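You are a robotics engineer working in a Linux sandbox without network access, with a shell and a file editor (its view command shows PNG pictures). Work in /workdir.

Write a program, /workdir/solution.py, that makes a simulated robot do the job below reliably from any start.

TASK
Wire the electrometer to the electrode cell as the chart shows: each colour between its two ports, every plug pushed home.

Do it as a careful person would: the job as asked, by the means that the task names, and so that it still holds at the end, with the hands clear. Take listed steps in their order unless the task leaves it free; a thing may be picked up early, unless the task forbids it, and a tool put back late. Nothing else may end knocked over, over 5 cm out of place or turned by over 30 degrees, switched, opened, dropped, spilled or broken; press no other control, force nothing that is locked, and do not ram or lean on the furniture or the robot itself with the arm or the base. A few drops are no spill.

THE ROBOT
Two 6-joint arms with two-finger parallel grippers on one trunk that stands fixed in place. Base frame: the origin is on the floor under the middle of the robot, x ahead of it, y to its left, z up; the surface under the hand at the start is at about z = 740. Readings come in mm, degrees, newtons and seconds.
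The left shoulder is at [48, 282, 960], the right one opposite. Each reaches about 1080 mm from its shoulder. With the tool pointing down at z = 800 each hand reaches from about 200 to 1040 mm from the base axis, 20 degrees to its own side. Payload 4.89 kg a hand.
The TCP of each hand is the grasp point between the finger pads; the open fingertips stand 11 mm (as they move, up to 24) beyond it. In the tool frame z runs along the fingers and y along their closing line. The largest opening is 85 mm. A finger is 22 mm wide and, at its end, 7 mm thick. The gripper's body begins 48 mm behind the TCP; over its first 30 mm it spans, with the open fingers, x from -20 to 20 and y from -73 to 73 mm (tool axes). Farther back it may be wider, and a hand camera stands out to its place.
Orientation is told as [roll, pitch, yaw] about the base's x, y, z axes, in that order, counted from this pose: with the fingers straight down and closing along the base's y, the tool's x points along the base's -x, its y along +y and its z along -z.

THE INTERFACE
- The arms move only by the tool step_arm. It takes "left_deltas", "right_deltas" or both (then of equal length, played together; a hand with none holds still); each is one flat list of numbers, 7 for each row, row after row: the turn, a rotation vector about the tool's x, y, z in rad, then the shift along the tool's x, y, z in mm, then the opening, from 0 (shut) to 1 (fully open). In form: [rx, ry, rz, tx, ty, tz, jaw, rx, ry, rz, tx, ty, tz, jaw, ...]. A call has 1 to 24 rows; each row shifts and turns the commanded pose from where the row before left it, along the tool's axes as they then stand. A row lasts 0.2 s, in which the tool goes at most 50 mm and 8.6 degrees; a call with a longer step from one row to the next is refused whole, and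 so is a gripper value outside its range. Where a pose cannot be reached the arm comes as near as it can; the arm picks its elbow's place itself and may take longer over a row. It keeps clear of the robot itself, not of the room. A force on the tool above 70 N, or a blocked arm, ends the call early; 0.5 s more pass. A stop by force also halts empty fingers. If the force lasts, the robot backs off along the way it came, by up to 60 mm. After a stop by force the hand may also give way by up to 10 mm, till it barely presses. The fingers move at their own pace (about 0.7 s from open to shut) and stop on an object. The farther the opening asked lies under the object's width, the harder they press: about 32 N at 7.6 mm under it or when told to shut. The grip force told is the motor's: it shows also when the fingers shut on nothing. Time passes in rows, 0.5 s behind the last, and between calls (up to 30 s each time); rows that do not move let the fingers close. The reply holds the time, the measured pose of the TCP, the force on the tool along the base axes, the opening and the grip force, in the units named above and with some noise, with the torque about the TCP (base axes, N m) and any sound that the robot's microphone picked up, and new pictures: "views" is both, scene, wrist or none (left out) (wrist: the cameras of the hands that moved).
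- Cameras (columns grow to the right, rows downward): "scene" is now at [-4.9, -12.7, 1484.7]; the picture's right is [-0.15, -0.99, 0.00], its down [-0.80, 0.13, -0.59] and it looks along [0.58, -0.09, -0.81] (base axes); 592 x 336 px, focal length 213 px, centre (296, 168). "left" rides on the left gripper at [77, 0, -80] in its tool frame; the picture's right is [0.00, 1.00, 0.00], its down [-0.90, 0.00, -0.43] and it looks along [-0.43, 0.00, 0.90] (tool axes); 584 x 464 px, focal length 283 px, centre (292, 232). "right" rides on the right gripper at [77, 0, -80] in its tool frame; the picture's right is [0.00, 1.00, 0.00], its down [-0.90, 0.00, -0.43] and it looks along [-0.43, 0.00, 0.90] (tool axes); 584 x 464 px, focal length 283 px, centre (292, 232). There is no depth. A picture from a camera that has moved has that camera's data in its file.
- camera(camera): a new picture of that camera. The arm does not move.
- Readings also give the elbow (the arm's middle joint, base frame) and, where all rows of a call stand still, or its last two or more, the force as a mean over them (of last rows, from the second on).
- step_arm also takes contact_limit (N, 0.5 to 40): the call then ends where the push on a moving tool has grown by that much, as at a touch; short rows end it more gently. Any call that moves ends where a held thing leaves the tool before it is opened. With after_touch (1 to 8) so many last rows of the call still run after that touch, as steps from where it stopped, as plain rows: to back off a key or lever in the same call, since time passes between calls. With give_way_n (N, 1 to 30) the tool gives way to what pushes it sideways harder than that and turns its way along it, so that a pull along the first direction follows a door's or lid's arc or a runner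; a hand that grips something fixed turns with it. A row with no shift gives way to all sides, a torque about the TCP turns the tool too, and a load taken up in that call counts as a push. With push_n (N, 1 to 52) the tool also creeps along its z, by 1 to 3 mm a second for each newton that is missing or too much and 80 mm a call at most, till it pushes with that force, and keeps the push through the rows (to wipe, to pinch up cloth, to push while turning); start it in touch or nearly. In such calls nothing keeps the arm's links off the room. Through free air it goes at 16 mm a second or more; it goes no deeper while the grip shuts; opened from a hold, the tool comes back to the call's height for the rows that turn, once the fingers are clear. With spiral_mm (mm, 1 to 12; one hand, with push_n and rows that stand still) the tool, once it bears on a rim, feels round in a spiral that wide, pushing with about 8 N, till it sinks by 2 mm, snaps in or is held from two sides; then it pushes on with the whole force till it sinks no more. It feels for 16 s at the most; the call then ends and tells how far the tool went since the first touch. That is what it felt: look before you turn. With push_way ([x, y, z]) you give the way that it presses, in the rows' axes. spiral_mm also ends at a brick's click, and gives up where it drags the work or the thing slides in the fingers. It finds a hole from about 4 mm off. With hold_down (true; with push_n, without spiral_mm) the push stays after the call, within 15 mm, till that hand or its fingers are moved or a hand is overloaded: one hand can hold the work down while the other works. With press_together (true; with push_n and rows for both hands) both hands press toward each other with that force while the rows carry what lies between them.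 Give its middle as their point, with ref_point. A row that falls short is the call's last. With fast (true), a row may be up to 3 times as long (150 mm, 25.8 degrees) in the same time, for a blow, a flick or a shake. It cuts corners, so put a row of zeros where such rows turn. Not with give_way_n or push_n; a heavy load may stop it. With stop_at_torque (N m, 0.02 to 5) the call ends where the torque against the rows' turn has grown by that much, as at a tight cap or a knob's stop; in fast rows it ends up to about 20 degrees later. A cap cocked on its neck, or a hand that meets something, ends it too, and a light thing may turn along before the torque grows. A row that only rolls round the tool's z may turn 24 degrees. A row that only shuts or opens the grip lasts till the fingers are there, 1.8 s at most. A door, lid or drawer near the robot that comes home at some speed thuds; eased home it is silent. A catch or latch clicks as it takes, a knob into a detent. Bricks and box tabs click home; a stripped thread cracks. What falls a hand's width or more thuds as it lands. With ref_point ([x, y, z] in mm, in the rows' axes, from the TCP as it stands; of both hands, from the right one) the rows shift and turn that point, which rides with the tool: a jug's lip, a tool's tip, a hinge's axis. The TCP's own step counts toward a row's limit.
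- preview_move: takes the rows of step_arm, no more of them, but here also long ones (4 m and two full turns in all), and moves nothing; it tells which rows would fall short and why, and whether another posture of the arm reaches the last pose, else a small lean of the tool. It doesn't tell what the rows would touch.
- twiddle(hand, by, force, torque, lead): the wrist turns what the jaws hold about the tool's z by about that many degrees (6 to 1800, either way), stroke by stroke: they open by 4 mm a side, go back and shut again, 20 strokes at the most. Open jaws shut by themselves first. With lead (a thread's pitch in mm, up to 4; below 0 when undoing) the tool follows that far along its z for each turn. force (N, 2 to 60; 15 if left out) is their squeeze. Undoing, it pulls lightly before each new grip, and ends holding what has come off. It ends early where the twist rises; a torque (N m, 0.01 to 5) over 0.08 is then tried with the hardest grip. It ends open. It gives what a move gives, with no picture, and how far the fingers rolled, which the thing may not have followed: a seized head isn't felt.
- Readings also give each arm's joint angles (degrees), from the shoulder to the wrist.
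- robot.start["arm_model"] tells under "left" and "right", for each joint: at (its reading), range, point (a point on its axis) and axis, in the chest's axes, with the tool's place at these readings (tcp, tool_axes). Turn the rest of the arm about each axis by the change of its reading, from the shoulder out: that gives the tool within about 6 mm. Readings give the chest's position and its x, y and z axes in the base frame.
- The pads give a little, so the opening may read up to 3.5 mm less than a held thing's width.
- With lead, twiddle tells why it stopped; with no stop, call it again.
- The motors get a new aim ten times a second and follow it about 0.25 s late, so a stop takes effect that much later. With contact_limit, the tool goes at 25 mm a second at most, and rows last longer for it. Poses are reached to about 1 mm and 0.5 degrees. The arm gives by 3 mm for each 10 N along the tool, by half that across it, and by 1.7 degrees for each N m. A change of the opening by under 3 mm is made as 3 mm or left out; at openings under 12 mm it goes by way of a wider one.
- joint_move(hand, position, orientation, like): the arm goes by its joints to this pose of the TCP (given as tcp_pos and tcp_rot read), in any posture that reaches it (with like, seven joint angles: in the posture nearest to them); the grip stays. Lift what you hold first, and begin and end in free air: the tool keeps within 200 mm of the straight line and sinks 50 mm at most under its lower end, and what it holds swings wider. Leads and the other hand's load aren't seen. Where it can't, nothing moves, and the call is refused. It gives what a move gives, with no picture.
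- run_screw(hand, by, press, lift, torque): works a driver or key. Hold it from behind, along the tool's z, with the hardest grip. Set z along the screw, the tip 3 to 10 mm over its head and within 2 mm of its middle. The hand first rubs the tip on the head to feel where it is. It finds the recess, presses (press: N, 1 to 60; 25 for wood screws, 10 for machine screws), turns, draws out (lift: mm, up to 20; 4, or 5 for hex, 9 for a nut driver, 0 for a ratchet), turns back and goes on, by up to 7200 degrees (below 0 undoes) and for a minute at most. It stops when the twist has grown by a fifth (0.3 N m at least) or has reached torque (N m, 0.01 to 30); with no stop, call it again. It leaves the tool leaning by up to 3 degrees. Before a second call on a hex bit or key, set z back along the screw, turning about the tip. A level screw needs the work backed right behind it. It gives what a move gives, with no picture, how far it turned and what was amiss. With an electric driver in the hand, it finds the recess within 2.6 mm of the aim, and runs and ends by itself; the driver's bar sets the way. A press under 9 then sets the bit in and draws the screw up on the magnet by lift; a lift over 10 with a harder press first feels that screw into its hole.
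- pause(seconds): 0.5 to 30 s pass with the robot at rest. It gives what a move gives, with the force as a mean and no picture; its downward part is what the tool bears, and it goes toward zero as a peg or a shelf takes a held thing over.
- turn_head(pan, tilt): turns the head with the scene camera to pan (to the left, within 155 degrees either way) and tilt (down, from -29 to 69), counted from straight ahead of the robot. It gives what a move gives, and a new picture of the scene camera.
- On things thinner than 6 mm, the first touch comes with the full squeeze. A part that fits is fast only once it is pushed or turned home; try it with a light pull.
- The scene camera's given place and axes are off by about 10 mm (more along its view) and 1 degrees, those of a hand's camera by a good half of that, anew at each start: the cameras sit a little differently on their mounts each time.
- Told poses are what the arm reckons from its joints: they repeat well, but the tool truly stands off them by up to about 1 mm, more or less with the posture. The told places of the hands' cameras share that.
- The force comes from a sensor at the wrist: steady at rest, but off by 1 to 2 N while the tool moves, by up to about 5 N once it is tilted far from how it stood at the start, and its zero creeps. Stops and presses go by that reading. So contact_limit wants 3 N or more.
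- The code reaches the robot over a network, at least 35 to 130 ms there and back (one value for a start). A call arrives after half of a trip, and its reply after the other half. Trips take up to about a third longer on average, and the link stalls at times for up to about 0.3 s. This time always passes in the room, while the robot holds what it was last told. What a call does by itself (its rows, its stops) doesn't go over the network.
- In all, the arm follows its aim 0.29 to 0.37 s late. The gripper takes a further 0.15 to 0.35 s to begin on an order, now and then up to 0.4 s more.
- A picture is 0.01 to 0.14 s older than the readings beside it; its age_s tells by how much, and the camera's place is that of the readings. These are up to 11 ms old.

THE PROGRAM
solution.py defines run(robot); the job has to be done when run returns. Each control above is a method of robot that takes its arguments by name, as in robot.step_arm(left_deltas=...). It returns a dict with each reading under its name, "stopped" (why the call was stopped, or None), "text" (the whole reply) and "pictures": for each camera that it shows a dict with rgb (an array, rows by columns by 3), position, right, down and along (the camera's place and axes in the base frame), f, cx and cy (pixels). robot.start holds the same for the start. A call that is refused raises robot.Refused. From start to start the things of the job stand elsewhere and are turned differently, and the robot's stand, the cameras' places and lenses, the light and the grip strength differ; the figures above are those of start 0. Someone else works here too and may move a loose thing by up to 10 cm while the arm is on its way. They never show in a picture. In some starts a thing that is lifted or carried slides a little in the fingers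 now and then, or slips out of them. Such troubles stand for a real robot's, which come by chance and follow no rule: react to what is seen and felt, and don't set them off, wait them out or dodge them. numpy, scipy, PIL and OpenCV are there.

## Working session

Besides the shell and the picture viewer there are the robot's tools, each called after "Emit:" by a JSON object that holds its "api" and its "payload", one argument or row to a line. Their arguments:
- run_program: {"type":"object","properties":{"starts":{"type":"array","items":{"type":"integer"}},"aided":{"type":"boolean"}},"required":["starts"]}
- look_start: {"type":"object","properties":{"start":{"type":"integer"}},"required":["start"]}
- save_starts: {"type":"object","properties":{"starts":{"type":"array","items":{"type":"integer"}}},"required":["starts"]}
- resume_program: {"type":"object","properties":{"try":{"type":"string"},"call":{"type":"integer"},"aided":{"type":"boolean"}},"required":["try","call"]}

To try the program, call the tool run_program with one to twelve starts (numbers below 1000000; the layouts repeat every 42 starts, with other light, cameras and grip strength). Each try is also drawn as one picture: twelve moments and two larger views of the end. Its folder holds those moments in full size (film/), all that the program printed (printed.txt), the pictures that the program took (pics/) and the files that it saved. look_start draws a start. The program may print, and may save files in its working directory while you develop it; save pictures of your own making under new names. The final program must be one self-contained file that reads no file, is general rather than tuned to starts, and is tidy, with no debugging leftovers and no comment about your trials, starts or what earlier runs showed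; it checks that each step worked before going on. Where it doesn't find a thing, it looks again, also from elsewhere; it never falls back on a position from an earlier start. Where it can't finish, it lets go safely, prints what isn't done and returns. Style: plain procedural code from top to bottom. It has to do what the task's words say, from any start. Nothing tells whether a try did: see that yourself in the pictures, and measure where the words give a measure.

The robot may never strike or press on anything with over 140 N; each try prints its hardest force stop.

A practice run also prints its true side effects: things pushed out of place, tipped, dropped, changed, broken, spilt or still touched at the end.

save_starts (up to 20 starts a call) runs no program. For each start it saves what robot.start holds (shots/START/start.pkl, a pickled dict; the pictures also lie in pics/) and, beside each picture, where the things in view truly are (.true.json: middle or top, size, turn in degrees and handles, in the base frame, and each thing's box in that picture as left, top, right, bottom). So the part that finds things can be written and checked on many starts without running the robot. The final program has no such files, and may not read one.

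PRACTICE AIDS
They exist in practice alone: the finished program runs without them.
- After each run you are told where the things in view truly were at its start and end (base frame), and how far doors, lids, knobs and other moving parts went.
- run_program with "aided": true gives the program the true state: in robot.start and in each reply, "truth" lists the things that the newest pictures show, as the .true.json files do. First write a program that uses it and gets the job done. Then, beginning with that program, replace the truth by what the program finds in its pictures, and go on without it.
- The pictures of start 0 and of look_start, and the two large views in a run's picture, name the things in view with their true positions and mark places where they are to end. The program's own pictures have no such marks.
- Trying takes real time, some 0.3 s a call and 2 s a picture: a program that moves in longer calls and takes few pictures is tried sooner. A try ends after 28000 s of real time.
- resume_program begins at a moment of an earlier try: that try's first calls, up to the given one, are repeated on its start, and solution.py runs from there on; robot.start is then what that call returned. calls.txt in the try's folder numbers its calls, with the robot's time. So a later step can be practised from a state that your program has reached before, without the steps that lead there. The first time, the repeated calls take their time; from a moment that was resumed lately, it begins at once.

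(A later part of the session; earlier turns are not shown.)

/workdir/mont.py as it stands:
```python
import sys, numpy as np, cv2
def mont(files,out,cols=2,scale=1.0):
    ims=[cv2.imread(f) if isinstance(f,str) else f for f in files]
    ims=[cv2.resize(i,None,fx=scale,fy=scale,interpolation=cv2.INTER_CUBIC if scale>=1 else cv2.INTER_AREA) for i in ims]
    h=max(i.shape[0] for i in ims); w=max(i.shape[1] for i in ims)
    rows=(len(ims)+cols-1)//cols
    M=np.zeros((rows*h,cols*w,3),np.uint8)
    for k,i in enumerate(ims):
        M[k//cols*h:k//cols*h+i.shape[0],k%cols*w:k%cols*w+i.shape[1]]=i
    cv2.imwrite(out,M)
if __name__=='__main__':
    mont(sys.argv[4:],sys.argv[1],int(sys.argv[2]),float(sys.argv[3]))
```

View /workdir/v/a.png

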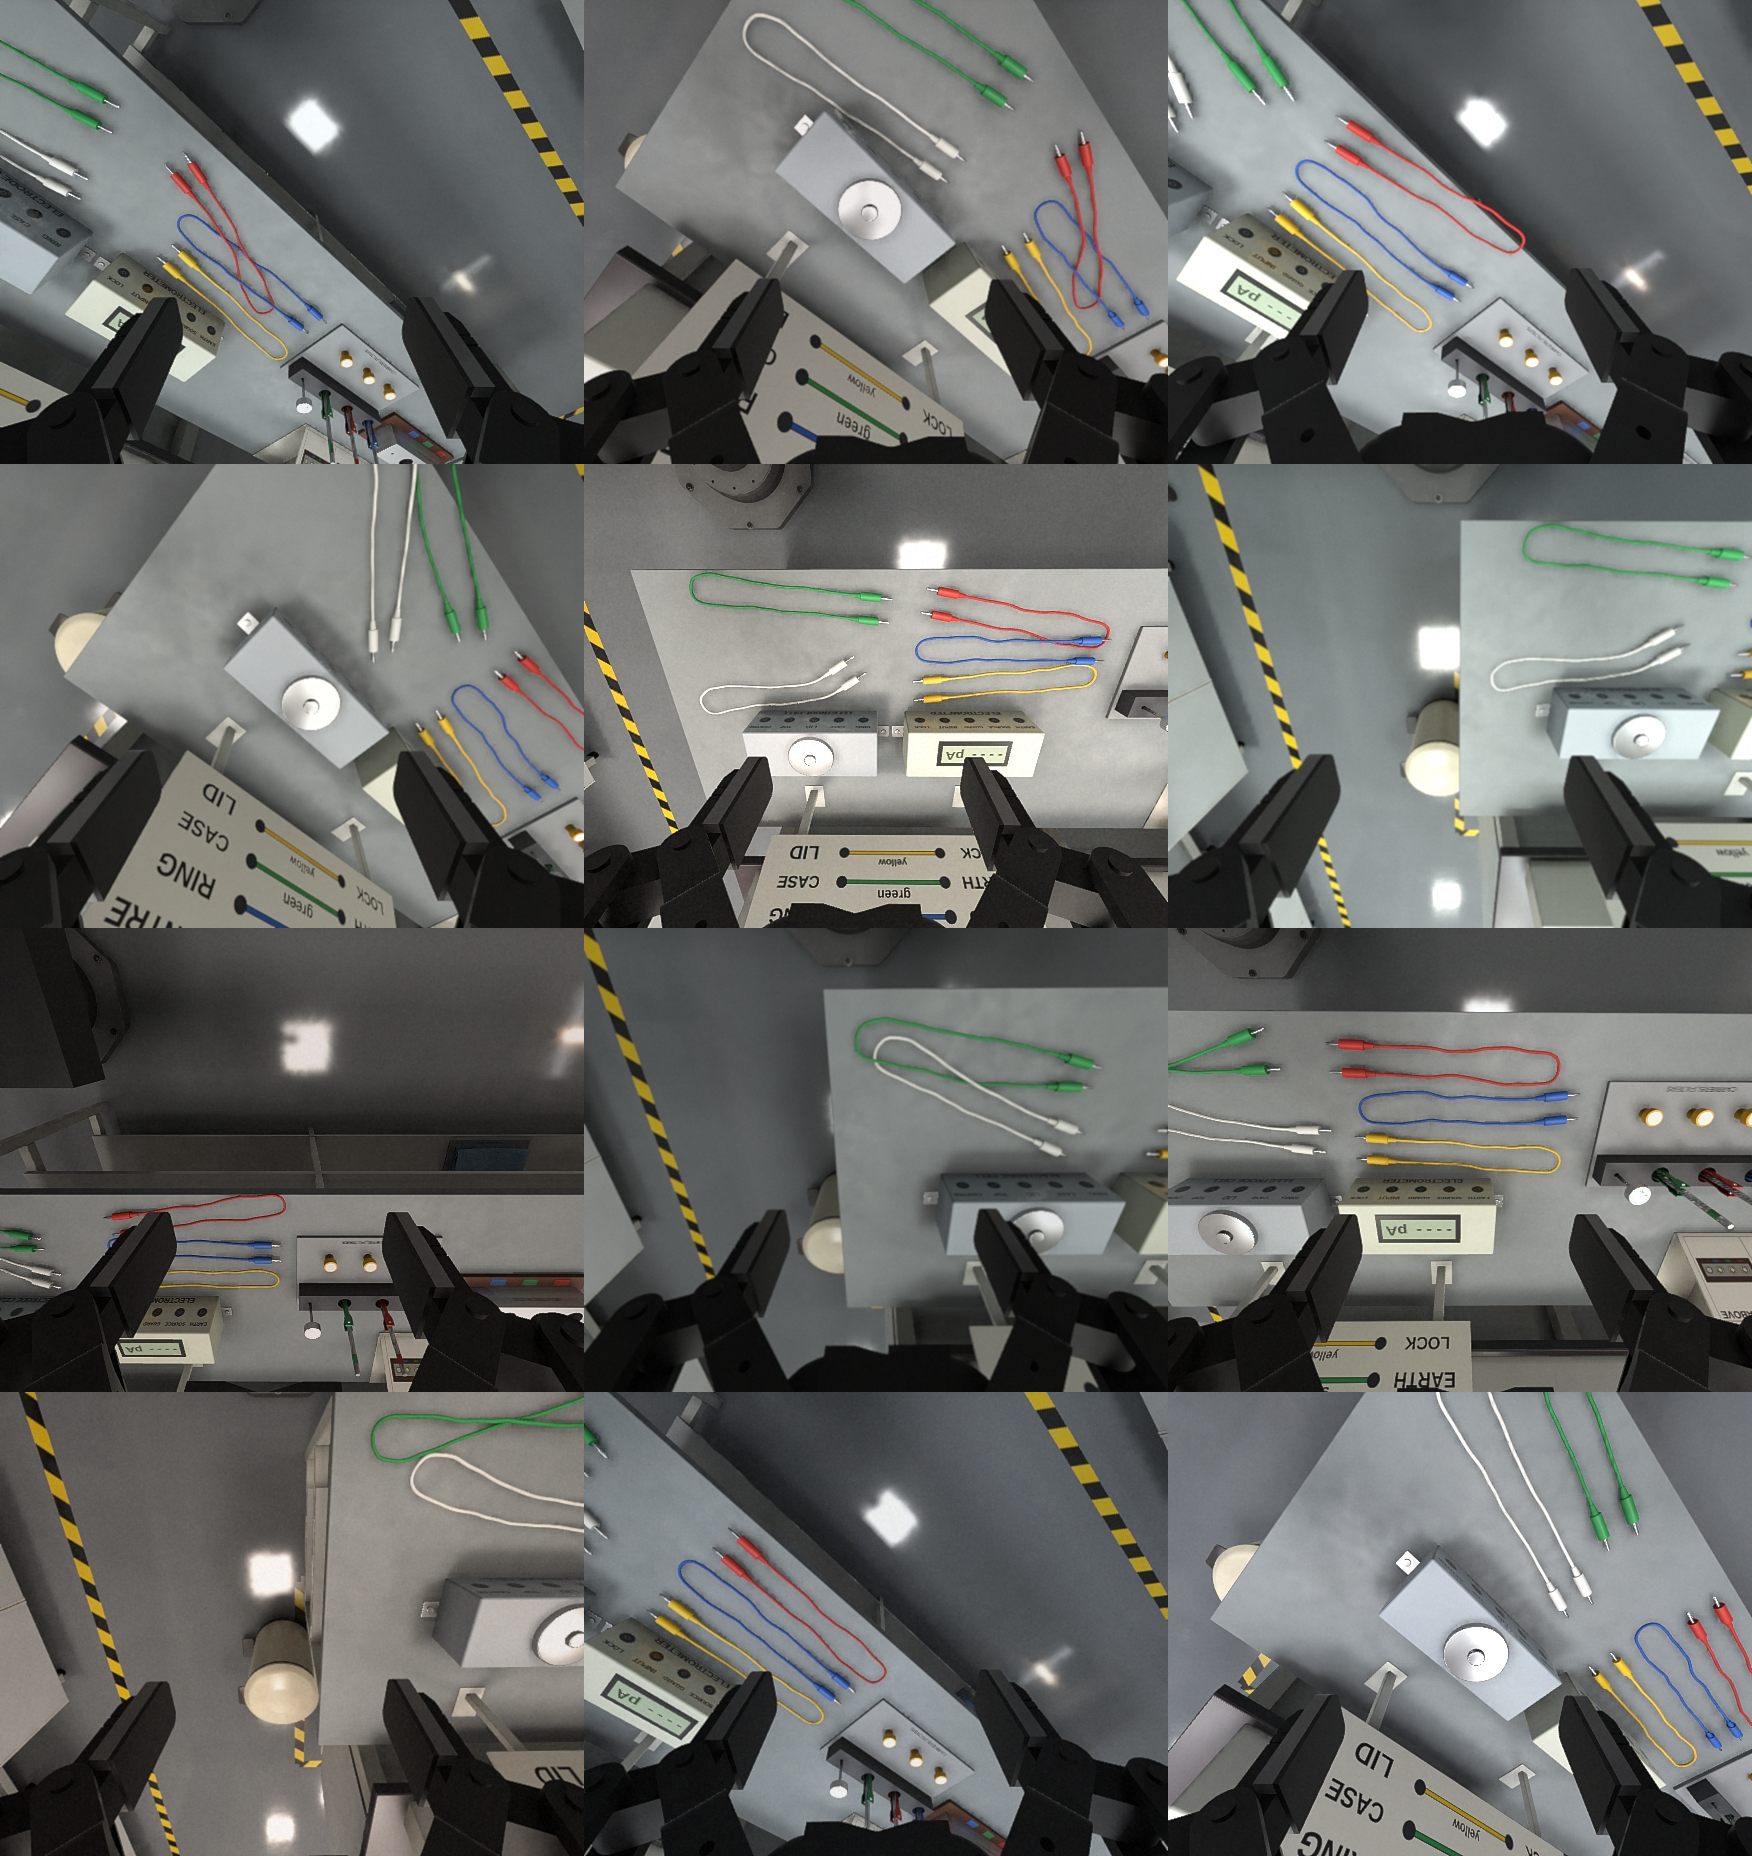

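View /workdir/v/b.png

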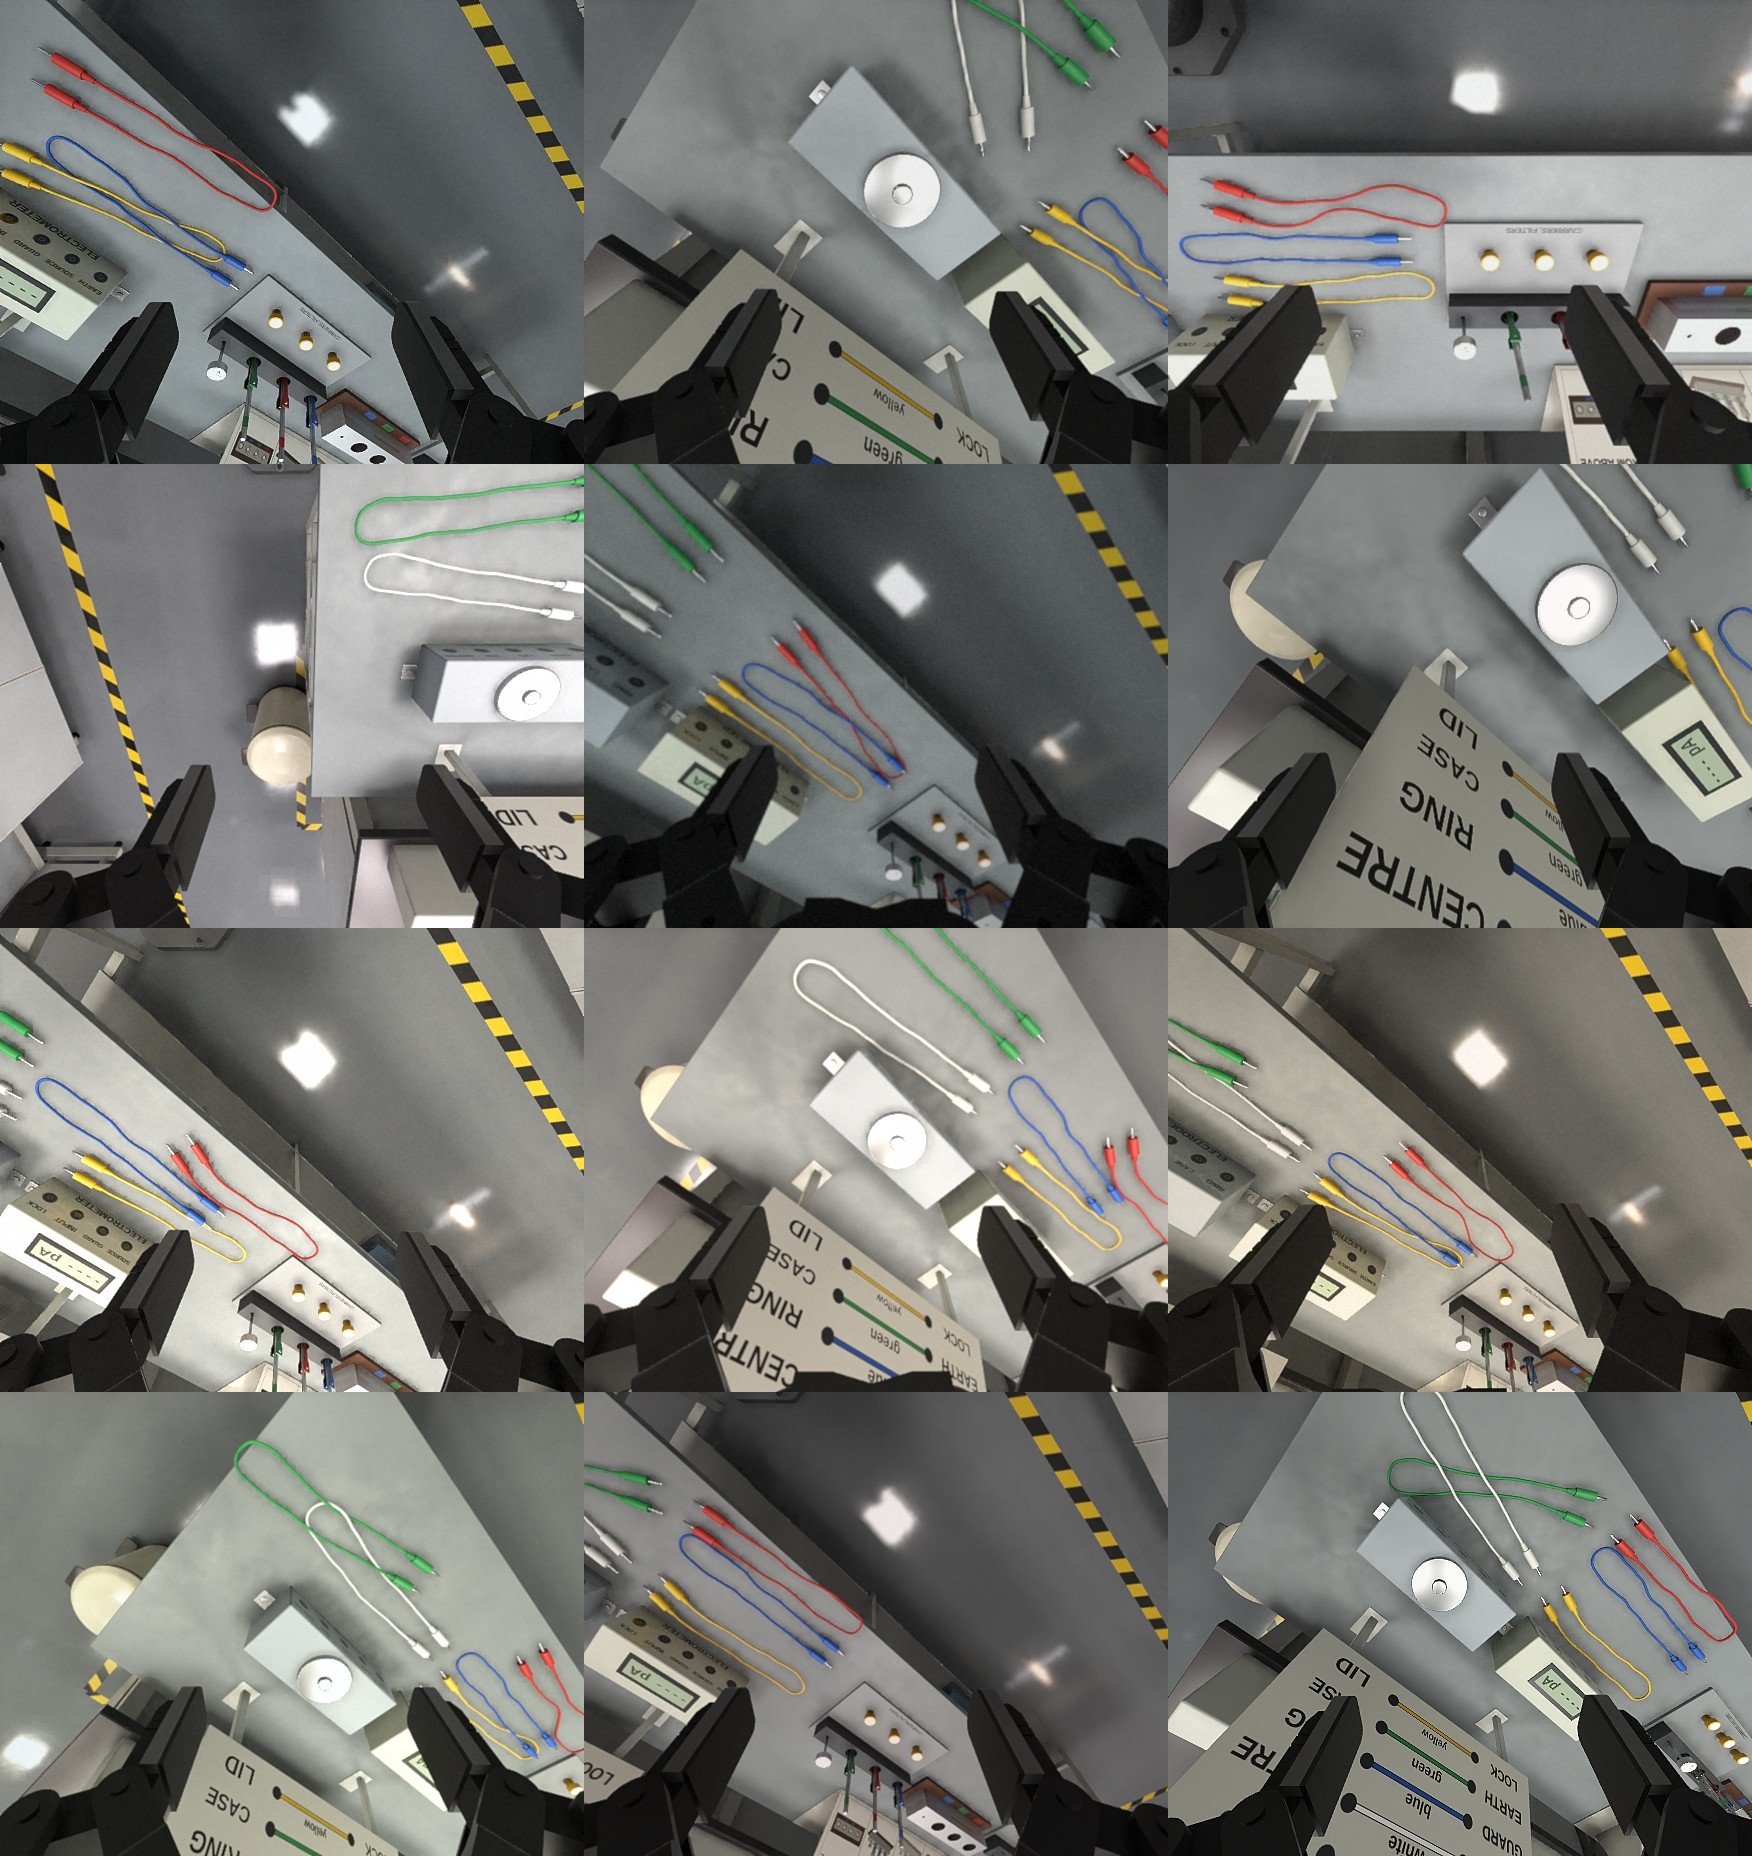

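Emit:
{"api": "look_start", "payload": {
  "start": 2
}}

```text
t: 0.0
left_tcp_pos: [429.5, 442.6, 1118.5]
left_tcp_rot: [-0.1, 0.1, 0.0]
left_wrist_force: [0.0, 0.0, 0.0]
left_ft_torque: [0.0, 0.0, 0.0]
left_grip_width: 85.2
left_grasp_force: 0.0
left_joint angles: [-24.8, -20.2, 0.0, 109.9, 89.6, 90.0, -24.7]
left_elbow: [-70.0, 352.2, 1359.1]
right_tcp_pos: [469.1, 68.3, 1107.0]
right_tcp_rot: [0.1, 0.2, -0.1]
right_wrist_force: [0.0, 0.0, 0.0]
right_ft_torque: [0.0, 0.0, 0.0]
right_grip_width: 85.2
right_grasp_force: 0.1
right_joint angles: [37.8, 18.0, 0.0, 74.2, 92.2, 89.8, 37.9]
right_elbow: [159.0, -334.1, 1364.1]
chest position: [0.1, -0.1, 959.9]
chest axes: [[1.0, 0.0, 0.0], [0.0, 1.0, 0.0], [0.0, 0.0, 1.0]]
head pan, tilt: [39.6, 50.5]
pictures: runs/002_start2/pics/000_scene.png, runs/002_start2/pics/000_right.png, runs/002_start2/pics/000_left.png
```

```bash
cd /workdir; cat > dev.py <<'E'
import numpy as np, cv2, pickle, json
def load(s):
    return pickle.load(open(f'/workdir/shots/{s}/start.pkl','rb'))
def truth(s):
    out={}
    for c in ('scene','left','right'):
        for t in json.load(open(f'/workdir/shots/{s}/pics/000_{c}.true.json'))['things']:
            out[(t['name'],tuple(t['centre']))]=t
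    return list(out.values())
def proj(p,X):
    d=np.asarray(X,float)-p['position']
    z=d@p['along']
    return np.stack([p['cx']+p['f']*(d@p['right'])/z,p['cy']+p['f']*(d@p['down'])/z],-1),z
def ortho(p,o,u,v,w,h,s=1.0):
    a,b=np.meshgrid(np.arange(int(w/s))*s,np.arange(int(h/s))*s)
    X=np.asarray(o,float)+a[...,None]*np.asarray(u,float)+b[...,None]*np.asarray(v,float)
    uv,z=proj(p,X)
    uv[z<=0]=-10
    return cv2.remap(p['rgb'],uv[...,0].astype('f')-.5,uv[...,1].astype('f')-.5,cv2.INTER_CUBIC)
def save(f,rgb): cv2.imwrite(f,np.ascontiguousarray(rgb[...,::-1]) if rgb.ndim==3 else rgb)
E
python3 -c "
from dev import *
from mont import mont
ims=[]
for s in (0,2):
    d=load(s)
    for c in ('scene','left','right'):
        im=ortho(d['pictures'][c],[1200,900,741],[0,-1,0],[-1,0,0],1400,1100,2.0)
        for k in range(0,700,50):
            cv2.line(im,(k,0),(k,8),(255,255,0)); cv2.putText(im,str(900-2*k),(k,20),0,.35,(255,255,0))
        for k in range(0,550,50):
            cv2.line(im,(0,k),(8,k),(255,255,0)); cv2.putText(im,str(1200-2*k),(10,k),0,.35,(255,255,0))
        for t in truth(s):
            if 'plug' in t['name']:
                cv2.circle(im,(int((900-t['centre'][1])/2),int((1200-t['centre'][0])/2)),2,(255,0,255),-1)
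        ims.append(im[...,::-1])
mont(ims,'v/a.png',3,0.9)
"
```

```text
(no output)
```

View /workdir/v/a.png

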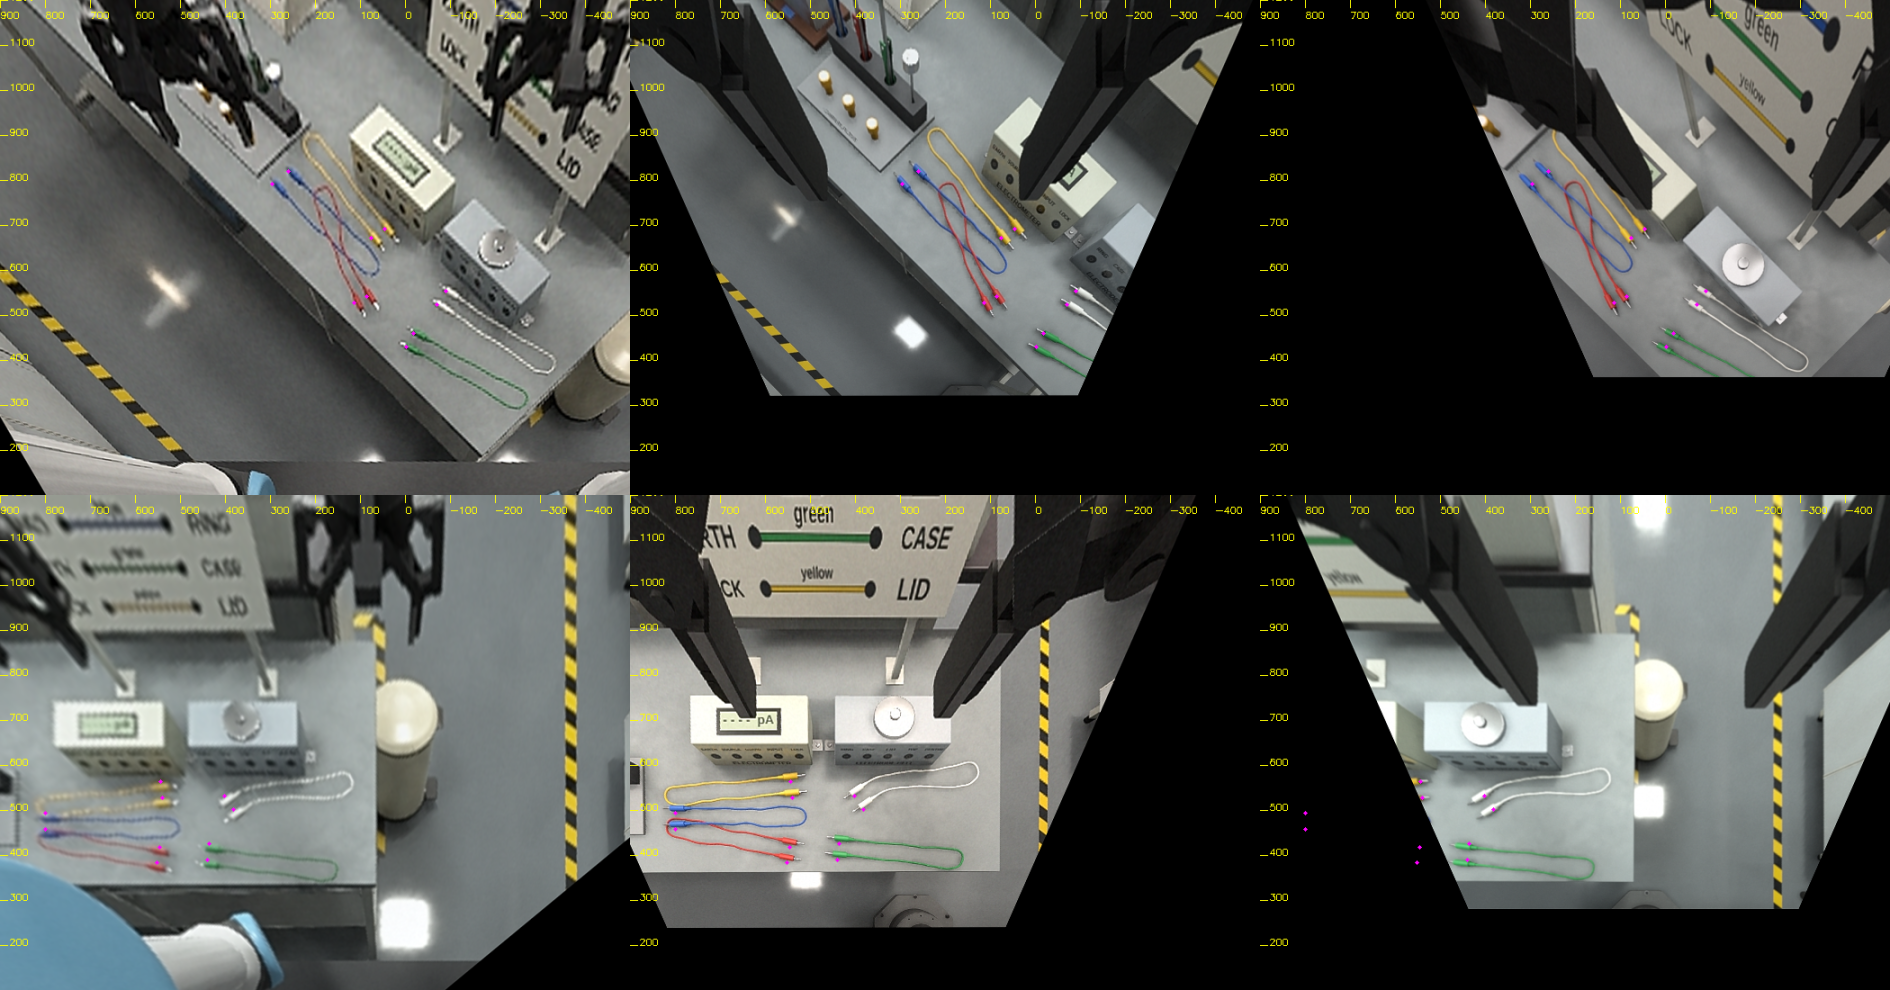

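Emit:
{"api": "save_starts", "payload": {
  "starts": [12,13,14,15,16,17,18,19,20,21,22,23,24,25,26,27,28,29]
}}

```text
shots/12: start.pkl, pics/000_scene.true.json, pics/000_right.true.json, pics/000_left.true.json
shots/13: start.pkl, pics/000_scene.true.json, pics/000_right.true.json, pics/000_left.true.json
shots/14: start.pkl, pics/000_scene.true.json, pics/000_right.true.json, pics/000_left.true.json
shots/15: start.pkl, pics/000_scene.true.json, pics/000_right.true.json, pics/000_left.true.json
shots/16: start.pkl, pics/000_scene.true.json, pics/000_right.true.json, pics/000_left.true.json
shots/17: start.pkl, pics/000_scene.true.json, pics/000_right.true.json, pics/000_left.true.json
shots/18: start.pkl, pics/000_scene.true.json, pics/000_right.true.json, pics/000_left.true.json
shots/19: start.pkl, pics/000_scene.true.json, pics/000_right.true.json, pics/000_left.true.json
shots/20: start.pkl, pics/000_scene.true.json, pics/000_right.true.json, pics/000_left.true.json
shots/21: start.pkl, pics/000_scene.true.json, pics/000_right.true.json, pics/000_left.true.json
shots/22: start.pkl, pics/000_scene.true.json, pics/000_right.true.json, pics/000_left.true.json
shots/23: start.pkl, pics/000_scene.true.json, pics/000_right.true.json, pics/000_left.true.json
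shots/24: start.pkl, pics/000_scene.true.json, pics/000_right.true.json, pics/000_left.true.json
shots/25: start.pkl, pics/000_scene.true.json, pics/000_right.true.json, pics/000_left.true.json
shots/26: start.pkl, pics/000_scene.true.json, pics/000_right.true.json, pics/000_left.true.json
shots/27: start.pkl, pics/000_scene.true.json, pics/000_right.true.json, pics/000_left.true.json
shots/28: start.pkl, pics/000_scene.true.json, pics/000_right.true.json, pics/000_left.true.json
shots/29: start.pkl, pics/000_scene.true.json, pics/000_right.true.json, pics/000_left.true.json
```

```bash
cd /workdir; python3 mont.py v/a.png 3 1 shots/{12..29}/pics/000_scene.png; python3 -c "
from dev import *
for s in range(30):
    d=load(s); T=truth(s)
    P=np.array([t['centre'] for t in T if 'plug' in t['name']])
    print(s,d['left_tcp_pos'],d['right_tcp_pos'],d['head pan, tilt'],len(P),P.min(0),P.max(0),set(t['name'] for t in T if 'plug' not in t['name'] and 'lead' not in t['name']))
"
```

```text
0 [502.8, 248.0, 1077.3] [536.3, -163.4, 1054.0] [-8.9, 54.0] 10 [429. -91. 746.] [819. 295. 747.] set()
1 [586.5, 210.2, 1038.9] [486.7, -277.4, 1076.4] [0.4, 56.0] 10 [ 490. -153.  746.] [809. 206. 746.] {'dial thermometer'}
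2 [429.5, 442.6, 1118.5] [469.1, 68.3, 1107.0] [39.6, 50.5] 10 [383. 382. 746.] [563. 799. 747.] set()
3 [171.4, 811.2, 1062.1] [466.8, 83.0, 1024.9] [36.5, 50.8] 10 [389. 330. 746.] [558. 765. 746.] {'air filter'}
4 [442.2, 665.7, 1066.2] [560.2, 16.8, 1023.0] [41.9, 51.9] 10 [381. 387. 746.] [556. 808. 746.] {'dial thermometer'}
5 [641.8, 473.5, 1044.0] [557.6, -55.4, 1030.4] [10.5, 53.3] 10 [504.  80. 746.] [877. 419. 746.] {'dial thermometer'}
6 [645.5, 377.8, 1040.6] [574.4, -195.2, 1013.8] [9.0, 56.1] 10 [442. -84. 746.] [827. 297. 747.] {'air filter'}
7 [350.9, 887.8, 1015.7] [558.9, 48.6, 1074.8] [32.1, 48.3] 10 [388. 396. 746.] [560. 799. 746.] {'air filter'}
8 [609.4, 241.9, 1045.3] [683.5, -292.1, 1030.9] [-5.3, 52.3] 10 [510. -77. 746.] [878. 277. 746.] set()
9 [534.2, 345.3, 1049.8] [521.9, -204.2, 1078.6] [-7.6, 53.4] 10 [451. -72. 746.] [738. 212. 746.] set()
10 [579.0, 295.2, 1075.1] [531.0, -178.8, 1057.6] [-4.6, 49.1] 10 [548. -24. 746.] [916. 312. 747.] set()
11 [560.7, 359.7, 1113.1] [542.0, -143.7, 1120.4] [2.3, 52.1] 10 [473. -65. 746.] [765. 287. 746.] set()
12 [419.8, 481.7, 1096.1] [558.3, 45.9, 1024.0] [43.2, 54.1] 10 [381. 394. 746.] [555. 757. 747.] set()
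13 [561.1, 307.7, 1116.0] [629.2, -155.9, 1062.8] [-3.5, 48.6] 10 [559. -43. 746.] [927. 336. 747.] set()
14 [207.6, 916.0, 1015.3] [464.4, 93.8, 1059.1] [54.4, 52.9] 10 [380. 353. 746.] [557. 799. 746.] {'air filter'}
15 [366.3, 533.2, 1113.4] [560.2, 12.3, 1051.5] [37.6, 50.5] 10 [380. 309. 746.] [542. 769. 747.] set()
16 [683.0, 234.6, 1028.4] [592.1, -176.3, 1060.3] [-7.4, 54.0] 10 [ 515. -101.  746.] [839. 236. 746.] {'dial thermometer'}
17 [528.9, 334.5, 1038.9] [604.5, -134.4, 1074.5] [12.3, 55.6] 10 [468.  20. 746.] [830. 371. 746.] set()
18 [424.1, 462.6, 1060.2] [560.5, 6.9, 1015.3] [36.9, 49.4] 10 [375. 358. 746.] [556. 800. 746.] set()
19 [638.5, 288.5, 1031.0] [548.8, -112.5, 1065.0] [4.3, 49.2] 10 [606. -38. 746.] [919. 316. 746.] {'dial thermometer'}
20 [566.3, 264.8, 1078.0] [538.9, -255.2, 1106.8] [5.5, 55.2] 10 [518. -92. 746.] [842. 230. 746.] set()
21 [647.1, 477.1, 1037.9] [547.6, -117.1, 1047.8] [6.5, 53.3] 10 [513.  -1. 746.] [843. 383. 747.] {'air filter'}
22 [359.0, 490.2, 1041.7] [468.6, 67.3, 1049.2] [40.5, 48.6] 10 [383. 401. 746.] [556. 844. 746.] set()
23 [497.4, 259.2, 1101.3] [576.6, -180.9, 1114.3] [8.4, 50.4] 10 [577.  13. 746.] [958. 362. 750.] set()
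24 [468.7, 553.5, 1045.8] [560.5, 3.4, 1059.7] [41.5, 53.3] 10 [386. 326. 746.] [560. 749. 746.] {'dial thermometer'}
25 [652.3, 341.8, 1022.9] [542.4, -140.9, 1092.8] [-0.4, 50.0] 10 [608. -44. 746.] [891. 305. 746.] {'dial thermometer'}
26 [511.7, 228.7, 1073.1] [623.7, -257.4, 1060.5] [-0.2, 52.8] 10 [ 482. -120.  746.] [848. 250. 747.] set()
27 [207.8, 917.4, 1114.3] [473.5, 26.9, 1106.4] [50.3, 60.1] 10 [283. 300. 746.] [452. 720. 746.] {'air filter'}
28 [408.1, 500.8, 1058.0] [468.0, 75.8, 1037.4] [27.9, 52.2] 9 [439. 266. 746.] [637. 720. 746.] {'dial thermometer'}
29 [555.2, 303.4, 1011.3] [585.6, -252.8, 1056.5] [2.1, 49.4] 10 [568. -33. 746.] [878. 277. 747.] set()
```

View /workdir/v/a.png

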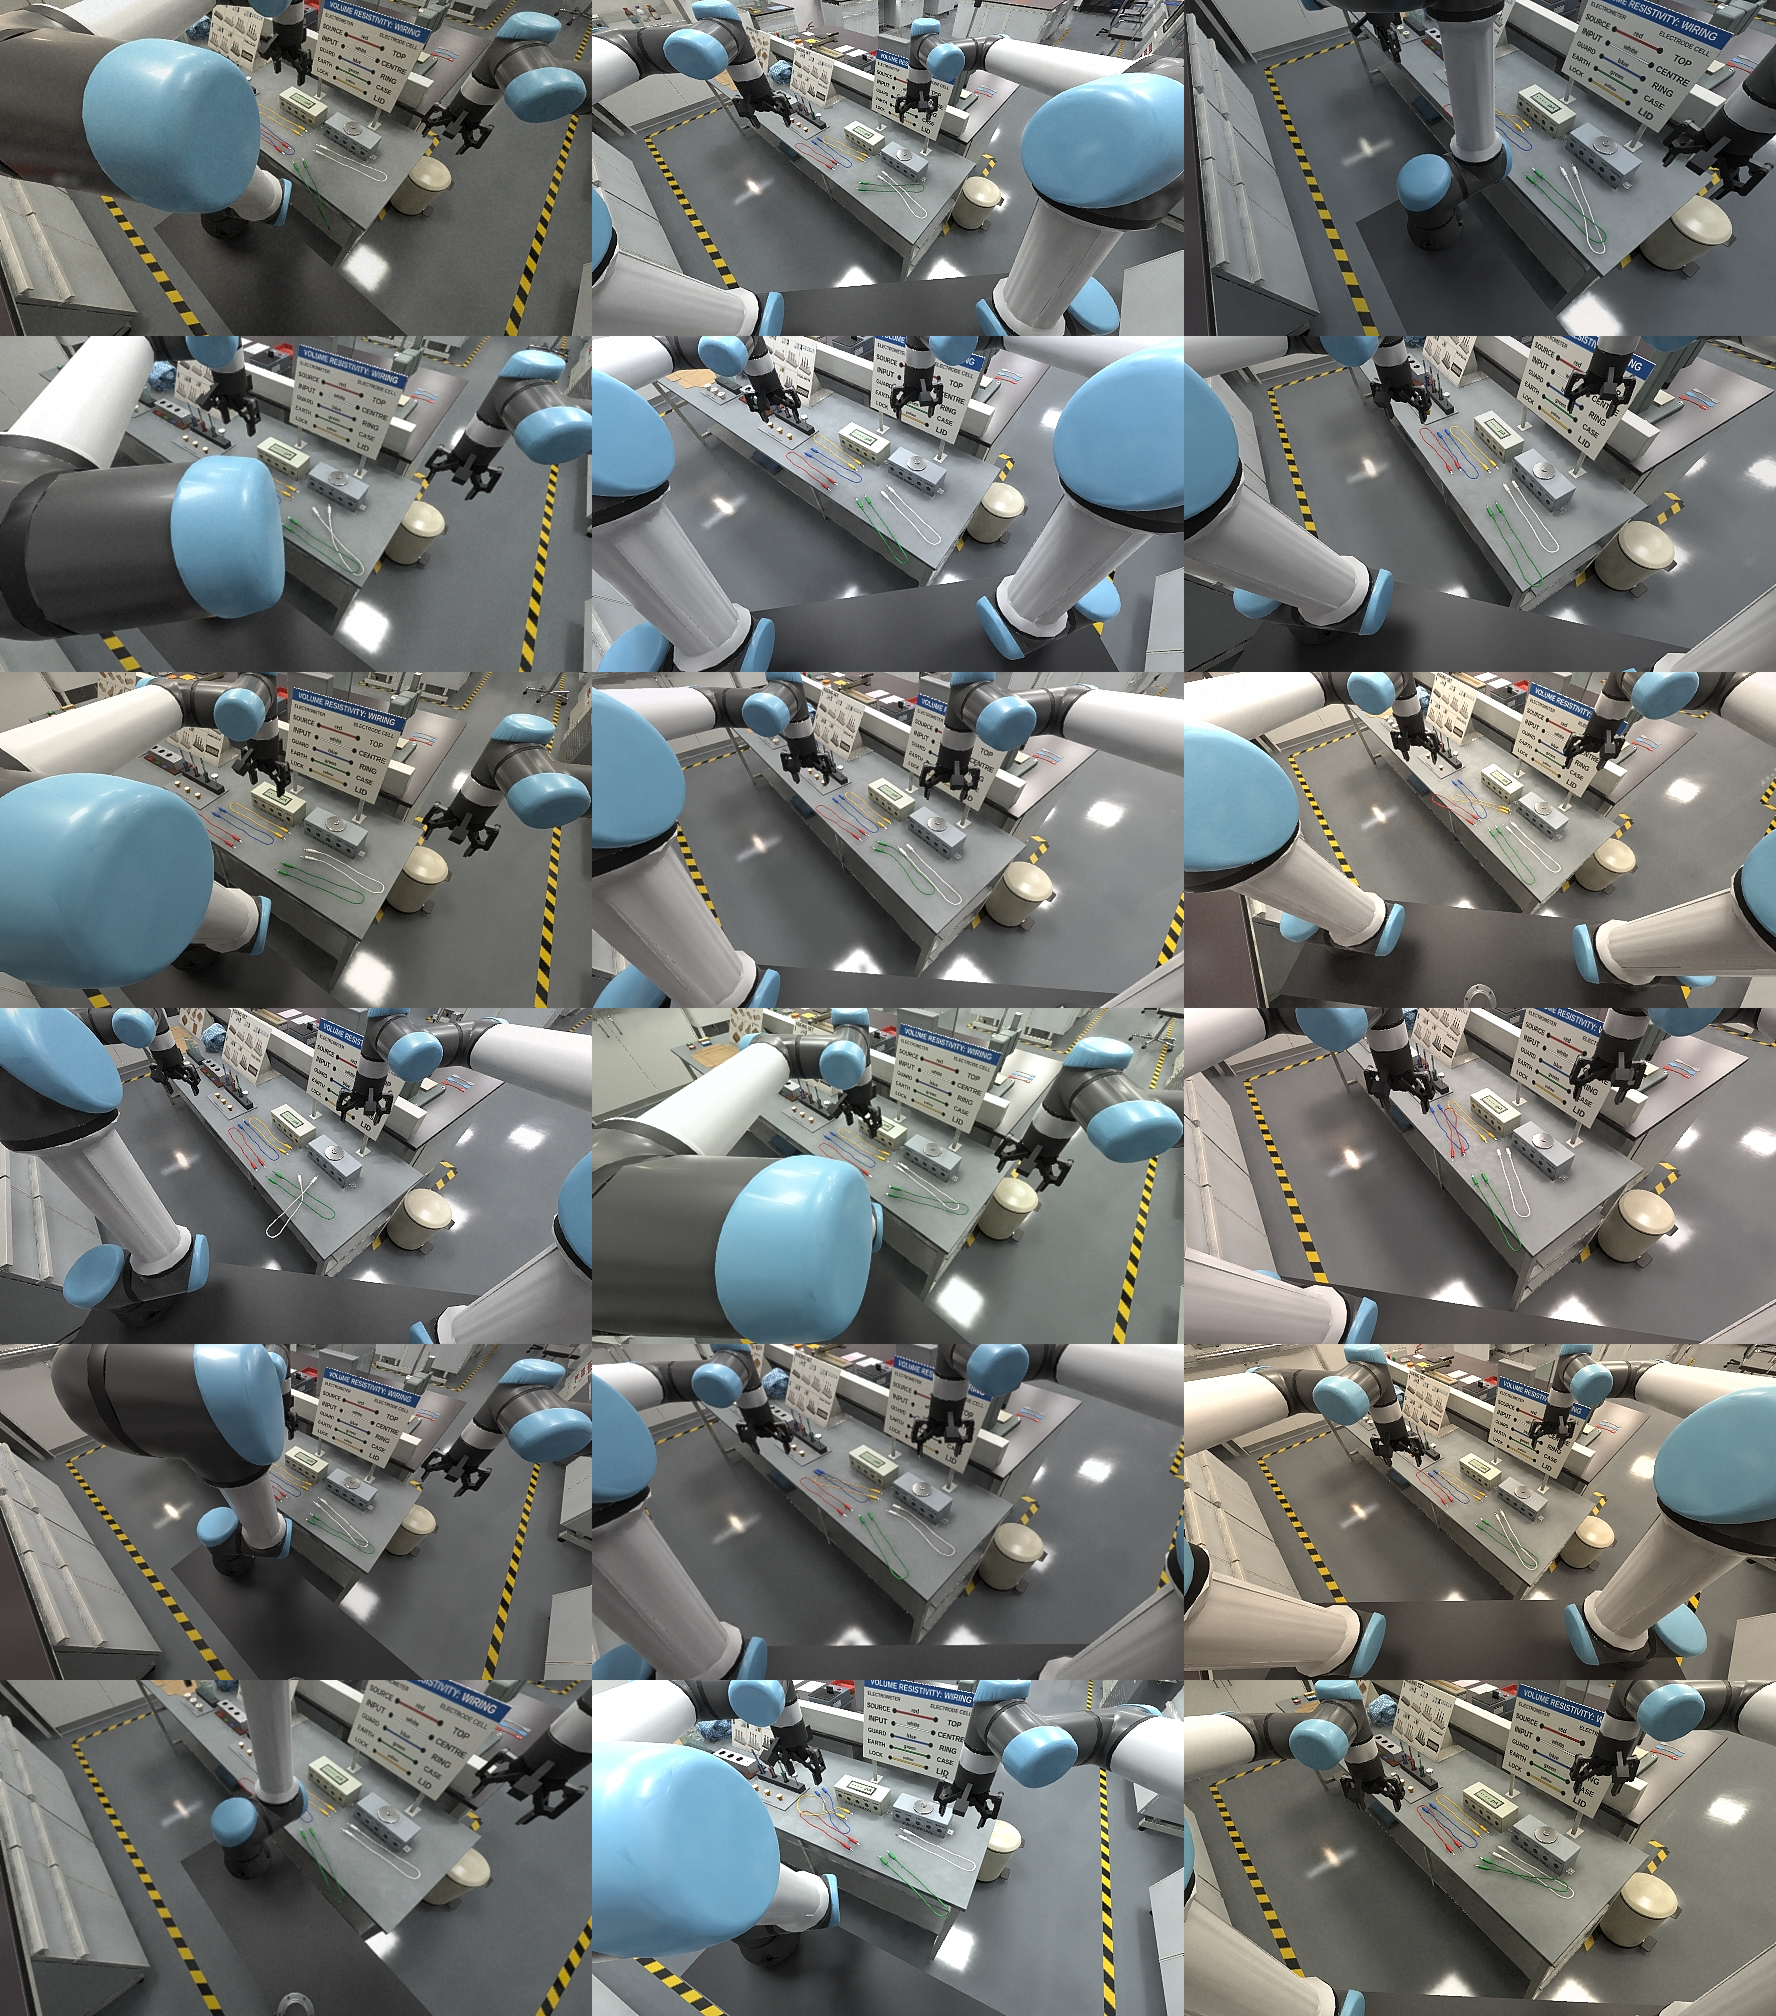

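View /workdir/runs/002_start2/pics/000_left.png

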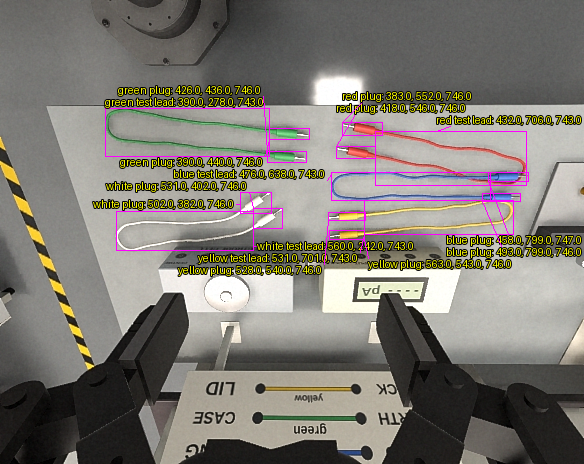

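```bash
cd /workdir; cat > base.py <<'E'
import numpy as np, cv2, pickle, time
from scipy.spatial.transform import Rotation as Rot
R0=np.diag([-1.,1.,-1.])
def ori(yaw,tilt=0.,roll=0.):
    return Rot.from_euler('xyz',[roll,-tilt,yaw],degrees=True).as_matrix()@R0
def pose(r,h):
    return np.array(r[h+'_tcp_pos'],float), Rot.from_euler('xyz',r[h+'_tcp_rot'],degrees=True).as_matrix()@R0
class B:
    def __init__(s,robot):
        s.robot=robot; s.r=robot.start; s.jaw={'left':1.,'right':1.}; s.log=[]
    def rec(s,r,tag):
        s.r=r
        s.log.append((tag,r))
    def rows(s,h,p,R,jaw,step=45,ang=8):
        p0,Ra=pose(s.r,h)
        rv=Rot.from_matrix(Ra.T@R).as_rotvec()
        n=int(max(1,np.ceil(np.linalg.norm(p-p0)/step),np.ceil(np.degrees(np.linalg.norm(rv))/ang)))
        out=[]
        for k in range(n):
            Rk=Ra@Rot.from_rotvec(rv*k/n).as_matrix()
            out.append(list(rv/n)+list(Rk.T@(p-p0)/n)+[jaw])
        return out
    def go(s,h,p,R,jaw=None,views=None,tag='',step=45,still=0,**kw):
        p=np.array(p,float)
        if jaw is not None: s.jaw[h]=jaw
        rows=s.rows(h,p,R,s.jaw[h],step)+[[0,0,0,0,0,0,s.jaw[h]]]*still
        t0=time.time()
        while rows:
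            a={h+'_deltas':[float(v) for r in rows[:24] for v in r]}
            rows=rows[24:]
            if views and not rows: a['views']=views
            r=s.robot.step_arm(**a,**kw); s.r=r
            if r['stopped']: break
        s.rec(r,tag)
        q,Q=pose(r,h)
        print(tag,'t',r['t'],'real %.1f'%(time.time()-t0),'pos',q,'err',(q-p).round(1),'rot',r[h+'_tcp_rot'],'F',r[h+'_wrist_force'],'T',r[h+'_ft_torque'],'w',r[h+'_grip_width'],r[h+'_grasp_force'],r['stopped'],'J',r[h+'_joint angles'],flush=True)
        return r
    def dump(s):
        pickle.dump(s.log,open('log.pkl','wb'))
E
cat base.py > solution.py; cat >> solution.py <<'E'
def run(robot):
    b=B(robot); h='left'
    b.go(h,[450,480,950],ori(0),views='wrist',tag='top')
    b.go(h,[520,615,900],ori(0,25),views='wrist',tag='em25')
    b.go(h,[520,615,850],ori(0,35),views='wrist',tag='em35')
    b.go(h,[540,615,830],ori(0,10),views='wrist',tag='em10')
    b.go(h,[520,340,850],ori(0,35),views='wrist',tag='cell35')
    b.go(h,[540,340,830],ori(0,10),views='wrist',tag='cell10')
    b.go(h,[540,340,790],ori(0,0),jaw=0.3,views='both',tag='cell0',still=3)
    b.go(h,[450,340,900],ori(0,0),jaw=0.0,views='wrist',tag='shut',still=3)
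    b.go(h,[450,480,900],ori(45,0),jaw=1.0,views='wrist',tag='yaw45')
    b.go(h,[450,480,1000],ori(0,50),jaw=1.0,views='both',tag='chart')
    print(b.r['text']); print(b.r.keys()); print(b.r.get('truth'))
    b.dump()
E
```

```text
(no output)
```

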